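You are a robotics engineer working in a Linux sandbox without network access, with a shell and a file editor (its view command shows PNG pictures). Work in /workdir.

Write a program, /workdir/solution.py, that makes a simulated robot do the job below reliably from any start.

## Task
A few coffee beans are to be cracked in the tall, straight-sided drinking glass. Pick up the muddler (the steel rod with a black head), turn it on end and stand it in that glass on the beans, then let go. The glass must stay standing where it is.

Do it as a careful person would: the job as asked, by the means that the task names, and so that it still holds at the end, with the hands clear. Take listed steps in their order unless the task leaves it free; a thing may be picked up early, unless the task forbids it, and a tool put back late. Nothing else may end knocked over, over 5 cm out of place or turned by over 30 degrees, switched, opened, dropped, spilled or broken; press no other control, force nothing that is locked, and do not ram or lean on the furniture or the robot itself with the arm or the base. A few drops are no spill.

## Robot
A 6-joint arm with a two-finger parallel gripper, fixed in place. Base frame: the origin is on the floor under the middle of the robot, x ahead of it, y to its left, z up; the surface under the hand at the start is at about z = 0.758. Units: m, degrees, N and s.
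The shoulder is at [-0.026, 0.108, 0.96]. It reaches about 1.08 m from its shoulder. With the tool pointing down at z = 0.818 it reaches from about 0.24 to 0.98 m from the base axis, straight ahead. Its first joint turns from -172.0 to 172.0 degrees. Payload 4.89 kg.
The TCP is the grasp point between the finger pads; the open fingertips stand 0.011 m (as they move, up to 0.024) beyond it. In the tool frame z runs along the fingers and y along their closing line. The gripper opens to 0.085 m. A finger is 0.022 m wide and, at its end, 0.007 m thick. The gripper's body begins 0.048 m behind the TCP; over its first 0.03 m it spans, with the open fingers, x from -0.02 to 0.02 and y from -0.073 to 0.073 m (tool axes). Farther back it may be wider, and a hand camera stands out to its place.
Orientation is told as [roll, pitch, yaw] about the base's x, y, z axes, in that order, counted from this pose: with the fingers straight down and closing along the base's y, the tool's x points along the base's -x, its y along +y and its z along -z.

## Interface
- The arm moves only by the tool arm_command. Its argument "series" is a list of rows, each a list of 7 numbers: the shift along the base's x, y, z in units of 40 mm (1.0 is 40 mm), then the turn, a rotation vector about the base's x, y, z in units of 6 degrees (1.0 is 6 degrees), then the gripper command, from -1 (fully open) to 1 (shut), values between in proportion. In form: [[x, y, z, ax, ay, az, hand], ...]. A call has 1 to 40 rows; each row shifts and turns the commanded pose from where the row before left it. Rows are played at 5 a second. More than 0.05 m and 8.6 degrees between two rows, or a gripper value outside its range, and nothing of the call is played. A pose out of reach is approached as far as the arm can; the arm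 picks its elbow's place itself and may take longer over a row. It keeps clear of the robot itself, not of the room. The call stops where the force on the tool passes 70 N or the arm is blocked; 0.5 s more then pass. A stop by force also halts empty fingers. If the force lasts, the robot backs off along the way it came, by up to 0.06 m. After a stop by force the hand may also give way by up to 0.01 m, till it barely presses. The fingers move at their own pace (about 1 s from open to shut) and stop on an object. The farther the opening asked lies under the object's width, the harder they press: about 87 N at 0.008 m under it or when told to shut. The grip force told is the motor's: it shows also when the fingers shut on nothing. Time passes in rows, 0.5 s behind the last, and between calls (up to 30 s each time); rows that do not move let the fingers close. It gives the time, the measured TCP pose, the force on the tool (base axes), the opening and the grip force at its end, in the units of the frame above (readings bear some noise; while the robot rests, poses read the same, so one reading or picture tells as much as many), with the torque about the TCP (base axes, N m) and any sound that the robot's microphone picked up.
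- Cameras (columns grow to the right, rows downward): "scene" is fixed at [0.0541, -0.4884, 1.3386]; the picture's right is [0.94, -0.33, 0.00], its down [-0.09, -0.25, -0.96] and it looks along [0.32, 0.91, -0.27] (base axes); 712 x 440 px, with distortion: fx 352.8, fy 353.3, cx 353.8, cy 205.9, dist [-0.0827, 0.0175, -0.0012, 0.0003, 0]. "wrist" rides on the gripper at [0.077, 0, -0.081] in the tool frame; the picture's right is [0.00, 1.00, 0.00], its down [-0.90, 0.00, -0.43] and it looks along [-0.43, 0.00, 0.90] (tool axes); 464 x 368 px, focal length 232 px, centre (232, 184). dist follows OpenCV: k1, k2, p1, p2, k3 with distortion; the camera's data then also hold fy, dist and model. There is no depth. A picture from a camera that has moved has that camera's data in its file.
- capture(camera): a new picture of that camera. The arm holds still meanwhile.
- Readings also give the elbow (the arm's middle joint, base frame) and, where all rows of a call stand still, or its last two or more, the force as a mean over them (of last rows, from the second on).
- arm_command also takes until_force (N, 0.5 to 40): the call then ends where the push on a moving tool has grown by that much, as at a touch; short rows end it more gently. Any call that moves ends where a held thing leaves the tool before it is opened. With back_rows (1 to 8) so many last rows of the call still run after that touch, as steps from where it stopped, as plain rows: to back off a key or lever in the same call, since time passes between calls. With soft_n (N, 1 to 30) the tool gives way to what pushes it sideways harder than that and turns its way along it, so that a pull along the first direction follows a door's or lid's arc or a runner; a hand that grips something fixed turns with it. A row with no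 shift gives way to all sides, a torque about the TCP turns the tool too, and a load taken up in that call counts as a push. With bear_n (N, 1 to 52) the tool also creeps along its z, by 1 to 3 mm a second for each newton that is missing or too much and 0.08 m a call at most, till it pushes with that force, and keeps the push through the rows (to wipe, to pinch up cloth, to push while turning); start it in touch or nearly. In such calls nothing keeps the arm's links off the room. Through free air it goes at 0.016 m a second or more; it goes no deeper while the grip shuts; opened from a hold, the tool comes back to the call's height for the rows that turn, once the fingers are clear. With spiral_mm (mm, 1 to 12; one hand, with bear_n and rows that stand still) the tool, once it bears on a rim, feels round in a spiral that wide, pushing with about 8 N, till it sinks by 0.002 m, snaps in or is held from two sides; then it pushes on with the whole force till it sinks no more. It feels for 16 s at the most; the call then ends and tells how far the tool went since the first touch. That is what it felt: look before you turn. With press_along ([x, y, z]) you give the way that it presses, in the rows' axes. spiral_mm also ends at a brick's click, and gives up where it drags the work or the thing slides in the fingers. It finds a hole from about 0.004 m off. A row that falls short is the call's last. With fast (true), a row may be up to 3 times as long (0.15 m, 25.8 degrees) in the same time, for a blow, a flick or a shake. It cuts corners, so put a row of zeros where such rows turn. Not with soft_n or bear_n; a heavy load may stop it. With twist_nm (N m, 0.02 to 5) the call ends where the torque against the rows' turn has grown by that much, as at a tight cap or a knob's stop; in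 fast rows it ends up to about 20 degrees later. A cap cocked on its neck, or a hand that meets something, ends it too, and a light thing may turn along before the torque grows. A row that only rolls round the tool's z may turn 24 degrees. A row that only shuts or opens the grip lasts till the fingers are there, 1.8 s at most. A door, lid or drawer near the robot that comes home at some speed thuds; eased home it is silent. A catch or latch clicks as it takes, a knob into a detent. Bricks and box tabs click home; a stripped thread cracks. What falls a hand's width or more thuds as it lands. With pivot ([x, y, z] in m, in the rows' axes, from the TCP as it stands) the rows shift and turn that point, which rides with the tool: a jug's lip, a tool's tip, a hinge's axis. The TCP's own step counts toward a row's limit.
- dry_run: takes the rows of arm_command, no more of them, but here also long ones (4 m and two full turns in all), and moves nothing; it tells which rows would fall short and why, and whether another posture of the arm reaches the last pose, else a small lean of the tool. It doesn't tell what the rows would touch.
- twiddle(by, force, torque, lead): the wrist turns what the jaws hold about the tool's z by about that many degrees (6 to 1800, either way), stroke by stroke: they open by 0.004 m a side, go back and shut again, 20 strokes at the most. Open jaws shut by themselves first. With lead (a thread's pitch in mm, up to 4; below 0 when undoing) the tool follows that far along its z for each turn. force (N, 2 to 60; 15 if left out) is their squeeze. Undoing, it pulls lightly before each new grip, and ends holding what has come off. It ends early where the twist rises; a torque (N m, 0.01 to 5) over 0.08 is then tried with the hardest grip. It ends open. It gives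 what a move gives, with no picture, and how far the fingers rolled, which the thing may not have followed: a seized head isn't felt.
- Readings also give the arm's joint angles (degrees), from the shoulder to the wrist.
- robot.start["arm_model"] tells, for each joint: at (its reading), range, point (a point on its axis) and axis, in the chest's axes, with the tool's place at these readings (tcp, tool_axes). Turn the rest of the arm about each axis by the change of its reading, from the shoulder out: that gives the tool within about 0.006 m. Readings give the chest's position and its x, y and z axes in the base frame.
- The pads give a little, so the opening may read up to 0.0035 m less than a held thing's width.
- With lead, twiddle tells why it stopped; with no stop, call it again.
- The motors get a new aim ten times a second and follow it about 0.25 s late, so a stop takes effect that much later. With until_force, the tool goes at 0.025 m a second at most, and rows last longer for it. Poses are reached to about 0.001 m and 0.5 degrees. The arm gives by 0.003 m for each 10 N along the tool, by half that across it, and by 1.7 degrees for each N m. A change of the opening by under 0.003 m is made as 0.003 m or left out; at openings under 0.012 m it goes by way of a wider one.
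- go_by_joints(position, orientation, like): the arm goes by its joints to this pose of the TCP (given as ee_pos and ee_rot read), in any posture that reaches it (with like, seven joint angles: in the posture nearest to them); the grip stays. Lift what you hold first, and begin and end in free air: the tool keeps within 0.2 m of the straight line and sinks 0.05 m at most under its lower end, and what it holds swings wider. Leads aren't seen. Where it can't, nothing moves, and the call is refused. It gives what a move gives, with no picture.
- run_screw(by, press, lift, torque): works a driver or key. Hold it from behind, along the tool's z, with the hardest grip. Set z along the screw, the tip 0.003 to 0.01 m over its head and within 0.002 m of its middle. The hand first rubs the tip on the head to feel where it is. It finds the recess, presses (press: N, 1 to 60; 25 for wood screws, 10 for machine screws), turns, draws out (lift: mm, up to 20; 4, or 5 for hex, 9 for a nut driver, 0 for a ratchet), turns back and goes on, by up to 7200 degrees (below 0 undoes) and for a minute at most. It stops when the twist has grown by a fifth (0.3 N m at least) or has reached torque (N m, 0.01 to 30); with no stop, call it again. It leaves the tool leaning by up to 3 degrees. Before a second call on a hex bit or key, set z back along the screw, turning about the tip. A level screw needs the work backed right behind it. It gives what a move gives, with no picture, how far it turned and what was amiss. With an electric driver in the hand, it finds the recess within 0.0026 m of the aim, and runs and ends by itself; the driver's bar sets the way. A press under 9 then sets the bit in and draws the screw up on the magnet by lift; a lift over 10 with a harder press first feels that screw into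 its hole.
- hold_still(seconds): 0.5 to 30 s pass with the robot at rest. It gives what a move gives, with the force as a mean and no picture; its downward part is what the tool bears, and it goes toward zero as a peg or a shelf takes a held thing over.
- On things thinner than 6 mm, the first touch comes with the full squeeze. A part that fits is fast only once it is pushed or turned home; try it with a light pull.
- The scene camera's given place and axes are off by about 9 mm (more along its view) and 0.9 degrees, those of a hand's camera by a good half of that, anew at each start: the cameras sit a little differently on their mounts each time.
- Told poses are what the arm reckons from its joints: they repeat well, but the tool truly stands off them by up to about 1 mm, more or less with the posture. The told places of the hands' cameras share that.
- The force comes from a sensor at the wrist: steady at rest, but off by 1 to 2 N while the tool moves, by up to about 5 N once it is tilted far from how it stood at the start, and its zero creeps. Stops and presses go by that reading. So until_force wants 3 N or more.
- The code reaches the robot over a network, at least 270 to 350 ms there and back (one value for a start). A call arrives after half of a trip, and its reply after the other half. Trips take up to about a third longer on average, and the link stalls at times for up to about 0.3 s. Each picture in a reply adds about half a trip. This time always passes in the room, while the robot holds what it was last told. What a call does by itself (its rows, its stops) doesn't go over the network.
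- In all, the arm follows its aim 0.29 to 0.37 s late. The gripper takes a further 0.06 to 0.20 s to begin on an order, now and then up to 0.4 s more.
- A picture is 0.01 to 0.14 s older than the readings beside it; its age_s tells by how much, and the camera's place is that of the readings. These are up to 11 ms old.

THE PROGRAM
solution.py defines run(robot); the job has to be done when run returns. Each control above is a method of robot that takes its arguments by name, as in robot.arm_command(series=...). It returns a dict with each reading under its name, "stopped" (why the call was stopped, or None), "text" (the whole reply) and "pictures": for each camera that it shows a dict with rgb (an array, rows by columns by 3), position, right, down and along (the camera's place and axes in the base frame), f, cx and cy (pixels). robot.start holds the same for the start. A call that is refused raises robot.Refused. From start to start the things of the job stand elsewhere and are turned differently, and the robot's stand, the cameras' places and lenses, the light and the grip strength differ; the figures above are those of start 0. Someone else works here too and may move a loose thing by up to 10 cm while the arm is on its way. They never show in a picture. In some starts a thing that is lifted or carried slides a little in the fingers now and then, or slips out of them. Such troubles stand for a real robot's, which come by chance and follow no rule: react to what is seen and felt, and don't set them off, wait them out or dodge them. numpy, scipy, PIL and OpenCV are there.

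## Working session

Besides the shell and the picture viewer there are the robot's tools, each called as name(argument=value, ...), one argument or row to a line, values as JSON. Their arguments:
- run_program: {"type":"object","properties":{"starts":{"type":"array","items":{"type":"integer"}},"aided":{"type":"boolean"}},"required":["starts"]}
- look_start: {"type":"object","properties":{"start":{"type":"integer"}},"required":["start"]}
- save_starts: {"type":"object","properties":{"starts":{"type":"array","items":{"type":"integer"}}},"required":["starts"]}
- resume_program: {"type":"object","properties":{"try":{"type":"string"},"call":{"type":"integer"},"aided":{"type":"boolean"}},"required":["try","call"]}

Start 0 reads:
t: 0.0
ee_pos: [0.3177, 0.3783, 0.9846]
ee_rot: [0.0, -0.1, 0.0]
force: [0.0, 0.0, 0.0]
moment: [0.0, 0.0, 0.0]
gripper_width: 0.0853
finger_force: 0.1
joint angles: [38.8, -2.9, 0.0, 116.6, 113.9, 90.1, 38.8]
elbow: [0.039, -0.008, 1.384]
chest position: [0.0, 0.0001, 0.9601]
chest axes: [[1.0, -0.0004, 0.0], [0.0004, 1.0, 0.0], [0.0, 0.0, 1.0]]
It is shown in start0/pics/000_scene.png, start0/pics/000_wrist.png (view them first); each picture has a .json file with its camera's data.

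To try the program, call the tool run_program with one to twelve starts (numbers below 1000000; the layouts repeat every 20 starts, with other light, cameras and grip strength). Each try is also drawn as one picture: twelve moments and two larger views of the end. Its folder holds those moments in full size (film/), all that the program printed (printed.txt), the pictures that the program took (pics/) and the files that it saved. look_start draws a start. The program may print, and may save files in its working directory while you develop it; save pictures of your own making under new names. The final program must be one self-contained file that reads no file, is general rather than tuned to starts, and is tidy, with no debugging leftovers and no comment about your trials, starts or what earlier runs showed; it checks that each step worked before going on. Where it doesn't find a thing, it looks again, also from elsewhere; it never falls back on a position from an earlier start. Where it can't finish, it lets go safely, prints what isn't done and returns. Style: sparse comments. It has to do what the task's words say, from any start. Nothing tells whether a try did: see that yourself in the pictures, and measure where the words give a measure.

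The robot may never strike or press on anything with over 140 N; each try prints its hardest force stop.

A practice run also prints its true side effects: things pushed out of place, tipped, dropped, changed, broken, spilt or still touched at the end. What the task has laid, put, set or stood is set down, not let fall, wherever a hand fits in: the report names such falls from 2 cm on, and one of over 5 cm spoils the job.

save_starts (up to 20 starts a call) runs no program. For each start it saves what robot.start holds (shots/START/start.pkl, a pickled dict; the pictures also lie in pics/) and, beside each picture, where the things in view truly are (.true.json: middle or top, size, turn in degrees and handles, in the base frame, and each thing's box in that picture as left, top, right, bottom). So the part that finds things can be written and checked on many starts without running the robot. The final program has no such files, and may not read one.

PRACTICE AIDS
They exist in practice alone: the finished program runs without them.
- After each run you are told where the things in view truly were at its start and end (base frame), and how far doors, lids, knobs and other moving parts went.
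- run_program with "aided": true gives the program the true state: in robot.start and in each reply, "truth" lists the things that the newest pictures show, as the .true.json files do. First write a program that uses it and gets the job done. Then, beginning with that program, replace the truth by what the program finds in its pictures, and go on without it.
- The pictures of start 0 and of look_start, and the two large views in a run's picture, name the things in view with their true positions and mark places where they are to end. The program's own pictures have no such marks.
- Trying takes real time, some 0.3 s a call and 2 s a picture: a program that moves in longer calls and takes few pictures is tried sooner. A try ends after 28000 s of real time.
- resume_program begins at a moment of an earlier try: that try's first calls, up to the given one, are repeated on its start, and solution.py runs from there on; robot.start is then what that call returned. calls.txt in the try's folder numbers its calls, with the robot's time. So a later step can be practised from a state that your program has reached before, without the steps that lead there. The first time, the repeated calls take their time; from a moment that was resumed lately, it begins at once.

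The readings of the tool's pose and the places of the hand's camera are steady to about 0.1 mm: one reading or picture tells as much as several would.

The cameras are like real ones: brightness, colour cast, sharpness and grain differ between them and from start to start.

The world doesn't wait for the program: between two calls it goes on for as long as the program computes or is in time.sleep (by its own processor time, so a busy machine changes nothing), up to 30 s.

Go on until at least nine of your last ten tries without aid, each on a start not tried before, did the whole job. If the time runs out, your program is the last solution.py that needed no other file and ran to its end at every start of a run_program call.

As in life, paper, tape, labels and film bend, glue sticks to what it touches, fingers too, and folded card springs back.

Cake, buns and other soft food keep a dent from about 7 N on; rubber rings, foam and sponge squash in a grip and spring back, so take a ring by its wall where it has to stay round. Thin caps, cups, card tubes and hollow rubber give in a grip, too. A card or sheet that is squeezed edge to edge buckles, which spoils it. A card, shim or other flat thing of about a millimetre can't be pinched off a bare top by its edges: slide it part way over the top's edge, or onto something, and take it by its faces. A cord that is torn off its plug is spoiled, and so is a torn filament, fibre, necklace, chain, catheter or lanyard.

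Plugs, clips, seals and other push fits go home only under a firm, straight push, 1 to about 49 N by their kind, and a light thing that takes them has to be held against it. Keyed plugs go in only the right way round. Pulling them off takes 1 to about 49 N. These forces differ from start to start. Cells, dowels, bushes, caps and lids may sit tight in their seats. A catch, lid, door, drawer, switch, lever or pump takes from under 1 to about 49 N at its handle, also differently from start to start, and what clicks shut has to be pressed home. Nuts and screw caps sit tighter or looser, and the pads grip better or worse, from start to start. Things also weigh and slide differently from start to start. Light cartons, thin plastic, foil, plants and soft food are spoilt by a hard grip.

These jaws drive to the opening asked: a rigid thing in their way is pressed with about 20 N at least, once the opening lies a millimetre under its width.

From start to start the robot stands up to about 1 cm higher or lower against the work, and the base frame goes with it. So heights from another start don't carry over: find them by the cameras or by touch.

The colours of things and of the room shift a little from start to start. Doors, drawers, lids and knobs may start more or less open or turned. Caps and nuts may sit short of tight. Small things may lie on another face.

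View /workdir/start0/pics/000_scene.png

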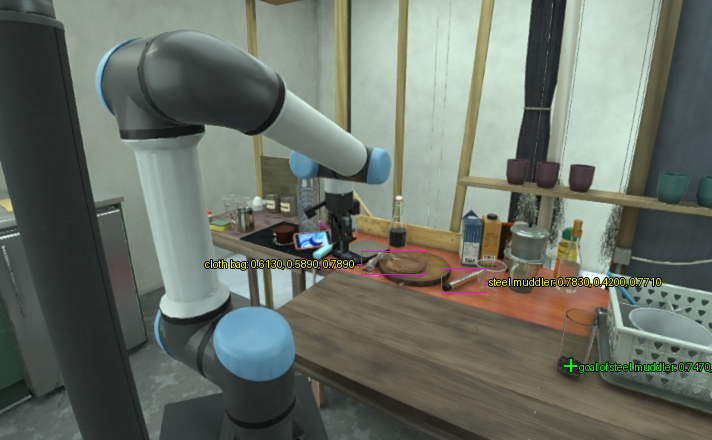

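View /workdir/start0/pics/000_wrist.png

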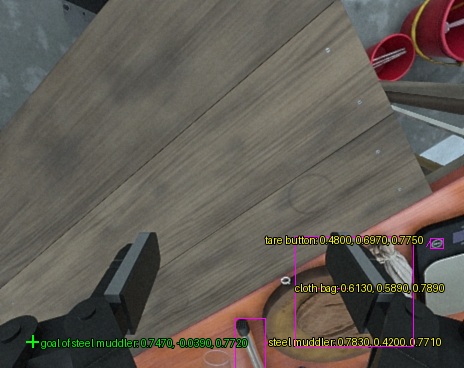

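```bash
cd /workdir; ls -laR . | head -50; cat start0/pics/*.json; nproc; python3 -c "import cv2, scipy, sys; print(cv2.__version__, scipy.__version__, sys.version)"; pip list 2>/dev/null
```

```text
.:
total 16
drwxr-xr-x  4 agent agent 4096 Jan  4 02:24 .
drwxr-xr-x 22 root  root  4096 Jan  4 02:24 ..
drwxr-xr-x  2 agent agent 4096 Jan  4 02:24 pics
drwxr-xr-x  3 agent agent 4096 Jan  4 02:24 start0

./pics:
total 8
drwxr-xr-x 2 agent agent 4096 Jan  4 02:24 .
drwxr-xr-x 4 agent agent 4096 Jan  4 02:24 ..

./start0:
total 12
drwxr-xr-x 3 agent agent 4096 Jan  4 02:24 .
drwxr-xr-x 4 agent agent 4096 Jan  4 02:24 ..
drwxr-xr-x 2 agent agent 4096 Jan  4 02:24 pics

./start0/pics:
total 656
drwxr-xr-x 2 agent agent   4096 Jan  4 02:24 .
drwxr-xr-x 3 agent agent   4096 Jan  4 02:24 ..
-rw-r--r-- 1 agent agent    278 Jan  1  1970 000_scene.json
-rw-r--r-- 1 agent agent 387590 Jan  1  1970 000_scene.png
-rw-r--r-- 1 agent agent    196 Jan  1  1970 000_wrist.json
-rw-r--r-- 1 agent agent 265382 Jan  1  1970 000_wrist.png
{"position": [0.0541, -0.4884, 1.3386], "right": [0.9432, -0.3324, 0.0], "down": [-0.0893, -0.2534, -0.9632], "along": [0.3201, 0.9085, -0.2687], "f": 352.8, "cx": 353.8, "cy": 205.9, "fy": 353.3, "dist": [-0.0827, 0.0175, -0.0012, 0.0003, 0], "model": "radial", "age_s": 0.074}{"position": [0.2406, 0.3794, 1.0656], "right": [-0.0006, 1.0, -0.0002], "down": [0.9019, 0.0007, 0.4319], "along": [0.4319, 0.0001, -0.9019], "f": 231.5, "cx": 232.0, "cy": 184.0, "age_s": 0.084}2
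4.12.0 1.16.1 3.13.15 (main, Aug  5 2026, 12:25:43) [GCC 15.3.0]
```

save_starts(
  starts=[0,1,2,3,4,5,6,7,8,9,10,11,12,13,14,15,16,17,18,19],
)

```text
shots/0: start.pkl, pics/000_scene.true.json, pics/000_wrist.true.json
shots/1: start.pkl, pics/000_scene.true.json, pics/000_wrist.true.json
shots/2: start.pkl, pics/000_scene.true.json, pics/000_wrist.true.json
shots/3: start.pkl, pics/000_scene.true.json, pics/000_wrist.true.json
shots/4: start.pkl, pics/000_scene.true.json, pics/000_wrist.true.json
shots/5: start.pkl, pics/000_scene.true.json, pics/000_wrist.true.json
shots/6: start.pkl, pics/000_scene.true.json, pics/000_wrist.true.json
shots/7: start.pkl, pics/000_scene.true.json, pics/000_wrist.true.json
shots/8: start.pkl, pics/000_scene.true.json, pics/000_wrist.true.json
shots/9: start.pkl, pics/000_scene.true.json, pics/000_wrist.true.json
shots/10: start.pkl, pics/000_scene.true.json, pics/000_wrist.true.json
shots/11: start.pkl, pics/000_scene.true.json, pics/000_wrist.true.json
shots/12: start.pkl, pics/000_scene.true.json, pics/000_wrist.true.json
shots/13: start.pkl, pics/000_scene.true.json, pics/000_wrist.true.json
shots/14: start.pkl, pics/000_scene.true.json, pics/000_wrist.true.json
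shots/15: start.pkl, pics/000_scene.true.json, pics/000_wrist.true.json
shots/16: start.pkl, pics/000_scene.true.json, pics/000_wrist.true.json
shots/17: start.pkl, pics/000_scene.true.json, pics/000_wrist.true.json
shots/18: start.pkl, pics/000_scene.true.json, pics/000_wrist.true.json
shots/19: start.pkl, pics/000_scene.true.json, pics/000_wrist.true.json
```

```bash
cd /workdir; ls -R shots/0; cat shots/0/pics/*.true.json; python3 -c "
import pickle
s=pickle.load(open('shots/0/start.pkl','rb'))
for k,v in s.items():
    if k!='pictures': print(k,v)
for k,v in s['pictures'].items():
    print(k,{a:(b if a!='rgb' else b.shape) for a,b in v.items()})
"
```

```text
shots/0:
pics
start.pkl

shots/0/pics:
000_scene.json
000_scene.png
000_scene.true.json
000_wrist.json
000_wrist.png
000_wrist.true.json
{"time_s": 0.0, "things": [{"name": "steel muddler", "centre": [0.783, 0.42, 0.771], "size": [0.026, 0.025, 0.21], "yaw": -74.0, "tilt": 90, "foot_top_z": [0.755, 0.786], "box": [441, 268, 485, 292]}, {"name": "serving glass", "top": [0.747, -0.039, 0.772], "size": [0.041, 0.041], "yaw": -160.0}, {"name": "cloth bag", "centre": [0.613, 0.589, 0.789], "corners": [[0.714, 0.555, 0.789], [0.561, 0.686, 0.772], [0.484, 0.619, 0.772], [0.632, 0.49, 0.788]], "top_z": 0.808, "box": [361, 251, 427, 274]}, {"name": "tare button", "centre": [0.48, 0.697, 0.775], "handles": [[0.48, 0.697, 0.777]], "moves": "slides", "axis": [0.0, 0.0, -1.0], "now": -0.0, "shut_open": [0.0, 0.001]}]}{"time_s": 0.0, "things": [{"name": "steel muddler", "centre": [0.783, 0.42, 0.771], "size": [0.026, 0.025, 0.21], "yaw": -74.0, "tilt": 90, "foot_top_z": [0.755, 0.786], "box": [235, 318, 265, 368]}, {"name": "serving glass", "top": [0.747, -0.039, 0.772], "size": [0.041, 0.041], "yaw": -160.0}, {"name": "cloth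 bag", "centre": [0.613, 0.589, 0.789], "corners": [[0.714, 0.555, 0.789], [0.561, 0.686, 0.772], [0.484, 0.619, 0.772], [0.632, 0.49, 0.788]], "top_z": 0.808, "box": [295, 236, 413, 346]}, {"name": "tare button", "centre": [0.48, 0.697, 0.775], "handles": [[0.48, 0.697, 0.777]], "moves": "slides", "axis": [0.0, 0.0, -1.0], "now": -0.0, "shut_open": [0.0, 0.001], "box": [430, 238, 443, 248]}]}stopped None
text t: 0.0
ee_pos: [0.3177, 0.3783, 0.9846]
ee_rot: [0.0, -0.1, 0.0]
force: [0.0, 0.0, 0.0]
moment: [0.0, 0.0, 0.0]
gripper_width: 0.0853
finger_force: 0.1
joint angles: [38.8, -2.9, 0.0, 116.6, 113.9, 90.1, 38.8]
elbow: [0.039, -0.008, 1.384]
chest position: [0.0, 0.0001, 0.9601]
chest axes: [[1.0, -0.0004, 0.0], [0.0004, 1.0, 0.0], [0.0, 0.0, 1.0]]
t 0.0
ee_pos [0.3177, 0.3783, 0.9846]
ee_rot [0.0, -0.1, 0.0]
force [0.0, 0.0, 0.0]
moment [0.0, 0.0, 0.0]
gripper_width 0.0853
finger_force 0.1
joint angles [38.8, -2.9, 0.0, 116.6, 113.9, 90.1, 38.8]
elbow [0.039, -0.008, 1.384]
chest position [0.0, 0.0001, 0.9601]
chest axes [[1.0, -0.0004, 0.0], [0.0004, 1.0, 0.0], [0.0, 0.0, 1.0]]
arm_model {'at': [38.78, -2.86, 0.0, 116.64, 113.86, 90.11, 38.76], 'range': [[-170.0, 170.0], [-95.0, 112.0], [0.0, 0.0], [2.0, 164.0], [-66.0, 273.0], [-170.0, 170.0], [-175.0, 175.0]], 'point': [[0.06, 0.0, 0.0], [-0.0264, 0.1076, 0.0], [-0.0264, 0.1076, 0.0], [0.0391, -0.0078, 0.4245], [0.3187, 0.2168, 0.2664], [0.2392, 0.3158, 0.2664], [0.3174, 0.3784, 0.1665]], 'axis': [[0.0, 0.0, 1.0], [-0.6263, 0.7796, 0.0], [0.0, 0.0, 0.0], [-0.6263, 0.7796, 0.0], [0.6263, -0.7796, 0.0], [-0.7796, -0.6263, -0.0013], [0.0022, -0.0007, -1.0]], 'slides': [False, False, False, False, False, False, False], 'tcp': [0.3177, 0.3783, 0.0245], 'tool_axes': [[-1.0, -0.0003, -0.0022], [-0.0003, 1.0, -0.0007], [0.0022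, -0.0007, -1.0]]}
scene {'position': array([ 0.0541, -0.4884,  1.3386]), 'right': array([ 0.9432, -0.3324,  0.    ]), 'down': array([-0.0893, -0.2534, -0.9632]), 'along': array([ 0.3201,  0.9085, -0.2687]), 'f': 352.8, 'cx': 353.8, 'cy': 205.9, 'fy': 353.3, 'dist': array([-0.0827,  0.0175, -0.0012,  0.0003,  0.    ]), 'model': 'radial', 'age_s': 0.074, 'rgb': (440, 712, 3)}
wrist {'position': array([0.2406, 0.3794, 1.0656]), 'right': array([-6.e-04,  1.e+00, -2.e-04]), 'down': array([9.019e-01, 7.000e-04, 4.319e-01]), 'along': array([ 4.319e-01,  1.000e-04, -9.019e-01]), 'f': 231.5, 'cx': 232.0, 'cy': 184.0, 'age_s': 0.084, 'rgb': (368, 464, 3)}
```

```bash
cd /workdir; python3 -c "
import pickle,json,numpy as np
from PIL import Image
ims=[];ws=[]
for i in range(20):
    s=pickle.load(open(f'shots/{i}/start.pkl','rb'))
    t=json.load(open(f'shots/{i}/pics/000_scene.true.json'))
    print(i,s['ee_pos'],s['ee_rot'],s['joint angles'],s['chest position'],s['pictures']['scene']['position'],s['pictures']['scene']['along'], s['pictures']['wrist']['f'])
    for th in t['things']:
        if th['name'] in('steel muddler','serving glass'): print('    ',th)
        else: print('    ',th['name'],th.get('centre'))
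    ims.append(s['pictures']['scene']['rgb']);ws.append(s['pictures']['wrist']['rgb'])
import os
os.makedirs('v',exist_ok=True)
for k in range(5):
    a=ims[4*k:4*k+4]
    Image.fromarray(np.vstack([np.hstack(a[:2]),np.hstack(a[2:])])).save(f'v/sc{k}.png')
Image.fromarray(np.vstack([np.hstack(ws[5*k:5*k+5]) for k in range(4)])).save('v/wr.png')
"
```

```text
0 [0.3177, 0.3783, 0.9846] [0.0, -0.1, 0.0] [38.8, -2.9, 0.0, 116.6, 113.9, 90.1, 38.8] [0.0, 0.0001, 0.9601] [ 0.0541 -0.4884  1.3386] [ 0.3201  0.9085 -0.2687] 231.5
     {'name': 'steel muddler', 'centre': [0.783, 0.42, 0.771], 'size': [0.026, 0.025, 0.21], 'yaw': -74.0, 'tilt': 90, 'foot_top_z': [0.755, 0.786], 'box': [441, 268, 485, 292]}
     {'name': 'serving glass', 'top': [0.747, -0.039, 0.772], 'size': [0.041, 0.041], 'yaw': -160.0}
     cloth bag [0.613, 0.589, 0.789]
     tare button [0.48, 0.697, 0.775]
1 [0.4274, -0.1075, 0.9833] [0.0, 0.0, 0.1] [-36.8, -14.3, 0.0, 126.3, 112.0, 90.0, -36.9] [0.0001, -0.0, 0.96] [0.0596 0.4937 1.3334] [ 0.7547 -0.4923 -0.4337] 231.5
     {'name': 'steel muddler', 'centre': [0.786, 0.399, 0.768], 'size': [0.026, 0.025, 0.21], 'yaw': -74.0, 'tilt': 90, 'foot_top_z': [0.752, 0.783], 'box': [183, 283, 239, 332]}
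     {'name': 'serving glass', 'top': [0.579, 0.226, 0.769], 'size': [0.041, 0.041], 'yaw': -127.0}
     tall glass [0.579, 0.226, 0.83]
2 [0.362, 0.4196, 1.0462] [0.0, 0.0, -0.1] [39.3, 2.6, 0.0, 101.6, 104.2, 90.0, 39.3] [-0.0001, 0.0, 0.9599] [ 0.0597 -0.4932  1.5081] [ 0.7542  0.5349 -0.3808] 231.5
     {'name': 'steel muddler', 'centre': [0.767, 0.52, 0.782], 'size': [0.026, 0.025, 0.21], 'yaw': -66.0, 'tilt': 90, 'foot_top_z': [0.766, 0.797], 'box': [225, 261, 257, 296]}
     {'name': 'serving glass', 'top': [0.747, 0.147, 0.783], 'size': [0.041, 0.041], 'yaw': 148.0}
     drawstring [0.473, 0.655, 0.777]
     cloth bag [0.573, 0.662, 0.8]
     tare button [0.426, 0.75, 0.786]
     round wooden board [0.624, 0.64, 0.782]
3 [0.2959, 0.4187, 1.0353] [0.0, 0.1, 0.0] [44.4, -2.1, 0.0, 108.0, 105.8, 90.0, 44.4] [-0.0001, -0.0001, 0.96] [ 0.0467 -0.6399  1.3324] [-0.2554  0.7965 -0.548 ] 231.5
     {'name': 'steel muddler', 'centre': [0.792, 0.5, 0.768], 'size': [0.026, 0.025, 0.21], 'yaw': -71.0, 'tilt': 90, 'foot_top_z': [0.753, 0.783], 'box': [677, 197, 739, 208]}
     {'name': 'serving glass', 'top': [0.492, 0.33, 0.769], 'size': [0.041, 0.041], 'yaw': 124.0}
     tall glass [0.492, 0.33, 0.83]
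     drawstring [0.512, 0.661, 0.763]
4 [0.1299, 0.5153, 1.0056] [0.1, 0.1, -0.1] [67.3, 4.7, 0.0, 105.6, 110.4, 89.9, 67.3] [-0.0, 0.0, 0.9602] [0.3969 0.4963 1.3269] [-0.2412 -0.2927 -0.9253] 231.5
     {'name': 'steel muddler', 'centre': [0.762, 0.475, 0.767], 'size': [0.026, 0.025, 0.21], 'yaw': -68.0, 'tilt': 90, 'foot_top_z': [0.752, 0.783], 'box': [169, 383, 222, 449]}
     {'name': 'serving glass', 'top': [0.482, 0.324, 0.769], 'size': [0.041, 0.041], 'yaw': -100.0}
     milk frother [0.324, 0.815, 0.777]
     tare button [0.429, 0.715, 0.771]
     drawstring [0.472, 0.618, 0.762]
     tall glass [0.482, 0.324, 0.83]
     power button [0.382, 0.799, 0.771]
5 [0.4545, 0.3562, 1.0621] [0.3, 0.1, 0.1] [27.4, 4.0, 0.0, 97.7, 101.8, 89.7, 27.3] [0.0, -0.0, 0.9601] [ 0.0557 -0.6416  1.3296] [ 0.4426  0.6591 -0.608 ] 231.5
     {'name': 'steel muddler', 'centre': [0.721, 0.56, 0.766], 'size': [0.026, 0.025, 0.21], 'yaw': -65.0, 'tilt': 90, 'foot_top_z': [0.751, 0.781], 'box': [302, 93, 338, 118]}
     {'name': 'serving glass', 'top': [0.741, 0.287, 0.767], 'size': [0.041, 0.041], 'yaw': 128.0}
     tall glass [0.741, 0.287, 0.828]
     clear plastic cup [0.772, 0.487, 0.803]
     cloth bag [0.526, 0.7, 0.784]
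6 [0.3935, 0.3403, 1.0895] [0.0, 0.0, 0.0] [29.2, -4.2, 0.0, 101.9, 97.7, 90.0, 29.2] [-0.0002, -0.0002, 0.9599] [ 0.2295 -0.492   1.3488] [ 0.7432  0.6317 -0.2203] 231.5
     {'name': 'steel muddler', 'centre': [0.76, 0.432, 0.78], 'size': [0.026, 0.025, 0.21], 'yaw': -69.0, 'tilt': 90, 'foot_top_z': [0.765, 0.795], 'box': [187, 300, 241, 343]}
     {'name': 'serving glass', 'top': [0.859, 0.104, 0.782], 'size': [0.041, 0.041], 'yaw': 56.0}
     drawstring [0.476, 0.585, 0.775]
     cloth bag [0.576, 0.586, 0.798]
7 [0.5909, 0.0096, 1.0948] [0.0, -0.1, -0.1] [-13.6, 3.3, 0.0, 93.7, 97.0, 90.0, -13.5] [-0.0, -0.0001, 0.9602] [0.2294 0.6448 1.5003] [ 0.7345 -0.4065 -0.5433] 231.5
     {'name': 'steel muddler', 'centre': [0.772, 0.398, 0.776], 'size': [0.026, 0.025, 0.21], 'yaw': -73.0, 'tilt': 90, 'foot_top_z': [0.761, 0.791], 'box': [305, 292, 363, 343]}
     {'name': 'serving glass', 'top': [0.704, 0.229, 0.777], 'size': [0.041, 0.041], 'yaw': -141.0}
     tall glass [0.704, 0.229, 0.838]
8 [0.3215, 0.4827, 1.0769] [0.0, 0.0, 0.1] [47.4, 6.1, 0.0, 93.2, 99.4, 90.0, 47.4] [0.0001, 0.0, 0.96] [ 0.0455 -0.6396  1.3354] [-0.3517  0.8113 -0.4669] 231.5
     {'name': 'steel muddler', 'centre': [0.729, 0.512, 0.77], 'size': [0.026, 0.025, 0.21], 'yaw': -63.0, 'tilt': 90, 'foot_top_z': [0.755, 0.785], 'box': [651, 243, 709, 254]}
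     {'name': 'serving glass', 'top': [0.599, 0.303, 0.771], 'size': [0.041, 0.041], 'yaw': 56.0}
     drawstring [0.43, 0.631, 0.765]
     cloth bag [0.529, 0.644, 0.788]
     tare button [0.378, 0.724, 0.774]
     tall glass [0.599, 0.303, 0.832]
     round wooden board [0.581, 0.625, 0.77]
     power button [0.325, 0.804, 0.774]
     milk frother [0.266, 0.815, 0.78]
9 [0.5578, -0.0604, 1.0797] [0.0, 0.0, 0.0] [-22.4, -0.5, 0.0, 99.8, 99.3, 90.0, -22.5] [-0.0, -0.0001, 0.9601] [ 0.0509 -0.4902  1.3379] [ 0.067   0.7656 -0.6398] 231.5
     {'name': 'steel muddler', 'centre': [0.793, 0.493, 0.775], 'size': [0.026, 0.025, 0.21], 'yaw': -66.0, 'tilt': 90, 'foot_top_z': [0.76, 0.79], 'box': [528, 125, 573, 147]}
     {'name': 'serving glass', 'top': [0.843, 0.18, 0.776], 'size': [0.041, 0.041], 'yaw': -14.0}
10 [0.6277, -0.0358, 1.016] [-0.1, 0.0, 0.0] [-17.2, 10.8, 0.0, 97.0, 107.8, 90.1, -17.2] [-0.0001, 0.0001, 0.96] [ 0.2294 -0.4948  1.3443] [ 0.7344  0.4078 -0.5425] 231.5
     {'name': 'steel muddler', 'centre': [0.749, 0.556, 0.78], 'size': [0.026, 0.025, 0.21], 'yaw': -66.0, 'tilt': 90, 'foot_top_z': [0.765, 0.795], 'box': [137, 175, 178, 210]}
     {'name': 'serving glass', 'top': [0.788, 0.313, 0.781], 'size': [0.041, 0.041], 'yaw': -107.0}
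     tall glass [0.788, 0.313, 0.842]
     grey plastic tub [0.999, 0.052, 0.828]
11 [0.4424, -0.0446, 1.0474] [-0.1, 0.0, -0.1] [-26.9, -16.9, 0.0, 118.3, 101.5, 90.1, -26.8] [0.0, -0.0, 0.96] [0.2258 0.6408 1.3296] [ 0.4479 -0.72   -0.5301] 231.5
     {'name': 'steel muddler', 'centre': [0.776, 0.381, 0.765], 'size': [0.026, 0.025, 0.21], 'yaw': -71.0, 'tilt': 90, 'foot_top_z': [0.75, 0.78], 'box': [155, 280, 244, 311]}
     {'name': 'serving glass', 'top': [0.673, 0.072, 0.766], 'size': [0.041, 0.041], 'yaw': -169.0}
     tall glass [0.673, 0.072, 0.827]
12 [0.5284, 0.3619, 1.0061] [0.0, 0.0, 0.0] [24.6, 14.3, 0.0, 94.1, 108.4, 90.0, 24.6] [-0.0001, -0.0001, 0.9598] [0.0608 0.6458 1.5026] [ 0.8377 -0.3292 -0.4358] 231.5
     {'name': 'steel muddler', 'centre': [0.735, 0.426, 0.777], 'size': [0.026, 0.025, 0.21], 'yaw': -72.0, 'tilt': 90, 'foot_top_z': [0.762, 0.792], 'box': [318, 310, 372, 360]}
     {'name': 'serving glass', 'top': [0.448, 0.298, 0.778], 'size': [0.041, 0.041], 'yaw': 58.0}
     tall glass [0.448, 0.298, 0.839]
     cloth bag [0.559, 0.588, 0.795]
     clear plastic cup [0.777, 0.346, 0.814]
     round wooden board [0.607, 0.561, 0.777]
     drawstring [0.459, 0.592, 0.772]
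     filter lid [0.896, 0.327, 0.986]
     coffee drip filter [0.896, 0.327, 0.93]
     carton cap [0.853, 0.568, 0.943]
     filter plate [0.896, 0.327, 0.886]
     measuring jug [0.878, 0.32, 0.823]
     condensed milk carton [0.854, 0.57, 0.865]
     carton cap [0.91, 0.528, 0.959]
     milk carton [0.91, 0.528, 0.863]
13 [0.5638, 0.0486, 1.0133] [0.0, 0.0, 0.1] [-9.9, 2.4, 0.0, 106.8, 109.2, 90.0, -9.9] [0.0001, -0.0001, 0.96] [ 0.0565 -0.6422  1.3401] [ 0.5041  0.6073 -0.614 ] 231.5
     {'name': 'steel muddler', 'centre': [0.716, 0.566, 0.777], 'size': [0.026, 0.025, 0.21], 'yaw': -62.0, 'tilt': 90, 'foot_top_z': [0.761, 0.792], 'box': [258, 83, 294, 111]}
     {'name': 'serving glass', 'top': [0.656, 0.243, 0.778], 'size': [0.041, 0.041], 'yaw': -73.0}
     tall glass [0.656, 0.243, 0.839]
14 [0.3729, 0.3181, 1.0329] [0.0, 0.0, 0.0] [28.0, -7.0, 0.0, 112.8, 105.8, 90.0, 28.0] [0.0, -0.0, 0.9601] [ 0.06   -0.495   1.3359] [ 0.7808  0.3872 -0.4904] 231.5
     {'name': 'steel muddler', 'centre': [0.776, 0.508, 0.771], 'size': [0.026, 0.025, 0.21], 'yaw': -65.0, 'tilt': 90, 'foot_top_z': [0.756, 0.786], 'box': [134, 172, 171, 211]}
     {'name': 'serving glass', 'top': [0.593, 0.256, 0.772], 'size': [0.041, 0.041], 'yaw': 118.0}
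     tall glass [0.593, 0.256, 0.833]
     drawstring [0.48, 0.638, 0.766]
15 [0.4028, 0.2859, 1.0864] [-0.1, 0.1, 0.1] [22.4, -8.4, 0.0, 106.0, 97.5, 90.1, 22.3] [-0.0002, 0.0001, 0.9601] [0.057  0.6405 1.3366] [ 0.546  -0.7435 -0.3862] 231.5
     {'name': 'steel muddler', 'centre': [0.76, 0.513, 0.77], 'size': [0.026, 0.025, 0.21], 'yaw': -64.0, 'tilt': 90, 'foot_top_z': [0.755, 0.785], 'box': [75, 345, 165, 374]}
     {'name': 'serving glass', 'top': [0.537, 0.375, 0.772], 'size': [0.041, 0.041], 'yaw': -10.0}
     tall glass [0.537, 0.375, 0.833]
16 [0.3218, 0.2942, 1.0007] [0.0, 0.0, 0.0] [28.4, -13.5, 0.0, 123.0, 109.4, 90.0, 28.4] [0.0, -0.0001, 0.96] [ 0.0573 -0.6394  1.3539] [0.5697 0.8217 0.0156] 231.5
     {'name': 'steel muddler', 'centre': [0.745, 0.584, 0.782], 'size': [0.026, 0.025, 0.21], 'yaw': -65.0, 'tilt': 90, 'foot_top_z': [0.767, 0.798], 'box': [307, 349, 343, 374]}
     {'name': 'serving glass', 'top': [0.772, 0.173, 0.784], 'size': [0.041, 0.041], 'yaw': 97.0}
17 [0.4424, 0.3591, 1.0417] [0.0, 0.0, 0.0] [28.4, 3.8, 0.0, 101.0, 104.8, 90.0, 28.4] [-0.0, -0.0, 0.9598] [ 0.0567 -0.6426  1.4953] [ 0.5234  0.586  -0.6186] 231.5
     {'name': 'steel muddler', 'centre': [0.815, 0.368, 0.772], 'size': [0.026, 0.025, 0.21], 'yaw': -74.0, 'tilt': 90, 'foot_top_z': [0.757, 0.787], 'box': [304, 129, 346, 161]}
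     {'name': 'serving glass', 'top': [0.793, -0.028, 0.773], 'size': [0.041, 0.041], 'yaw': -5.0}
     drawstring [0.544, 0.544, 0.767]
     cloth bag [0.644, 0.537, 0.79]
     tare button [0.511, 0.645, 0.776]
     round wooden board [0.692, 0.507, 0.772]
18 [0.573, -0.1151, 1.0436] [0.0, 0.0, 0.0] [-27.4, 3.9, 0.0, 100.6, 104.6, 90.0, -27.4] [-0.0002, 0.0, 0.9599] [0.2263 0.6444 1.4863] [ 0.4893 -0.438  -0.7541] 231.5
     {'name': 'steel muddler', 'centre': [0.781, 0.497, 0.764], 'size': [0.026, 0.025, 0.21], 'yaw': -70.0, 'tilt': 90, 'foot_top_z': [0.749, 0.78], 'box': [193, 227, 271, 273]}
     {'name': 'serving glass', 'top': [0.687, 0.32, 0.766], 'size': [0.041, 0.041], 'yaw': 128.0}
19 [0.5598, 0.0323, 1.0768] [0.0, -0.1, 0.0] [-11.8, -0.6, 0.0, 100.3, 99.8, 90.0, -11.8] [-0.0001, 0.0001, 0.9601] [0.23   0.6443 1.5059] [ 0.7781 -0.4458 -0.4425] 231.5
     {'name': 'steel muddler', 'centre': [0.808, 0.481, 0.78], 'size': [0.026, 0.025, 0.21], 'yaw': -70.0, 'tilt': 90, 'foot_top_z': [0.765, 0.795], 'box': [258, 338, 323, 391]}
     {'name': 'serving glass', 'top': [0.759, 0.061, 0.782], 'size': [0.041, 0.041], 'yaw': -66.0}
     tall glass [0.759, 0.061, 0.843]
```

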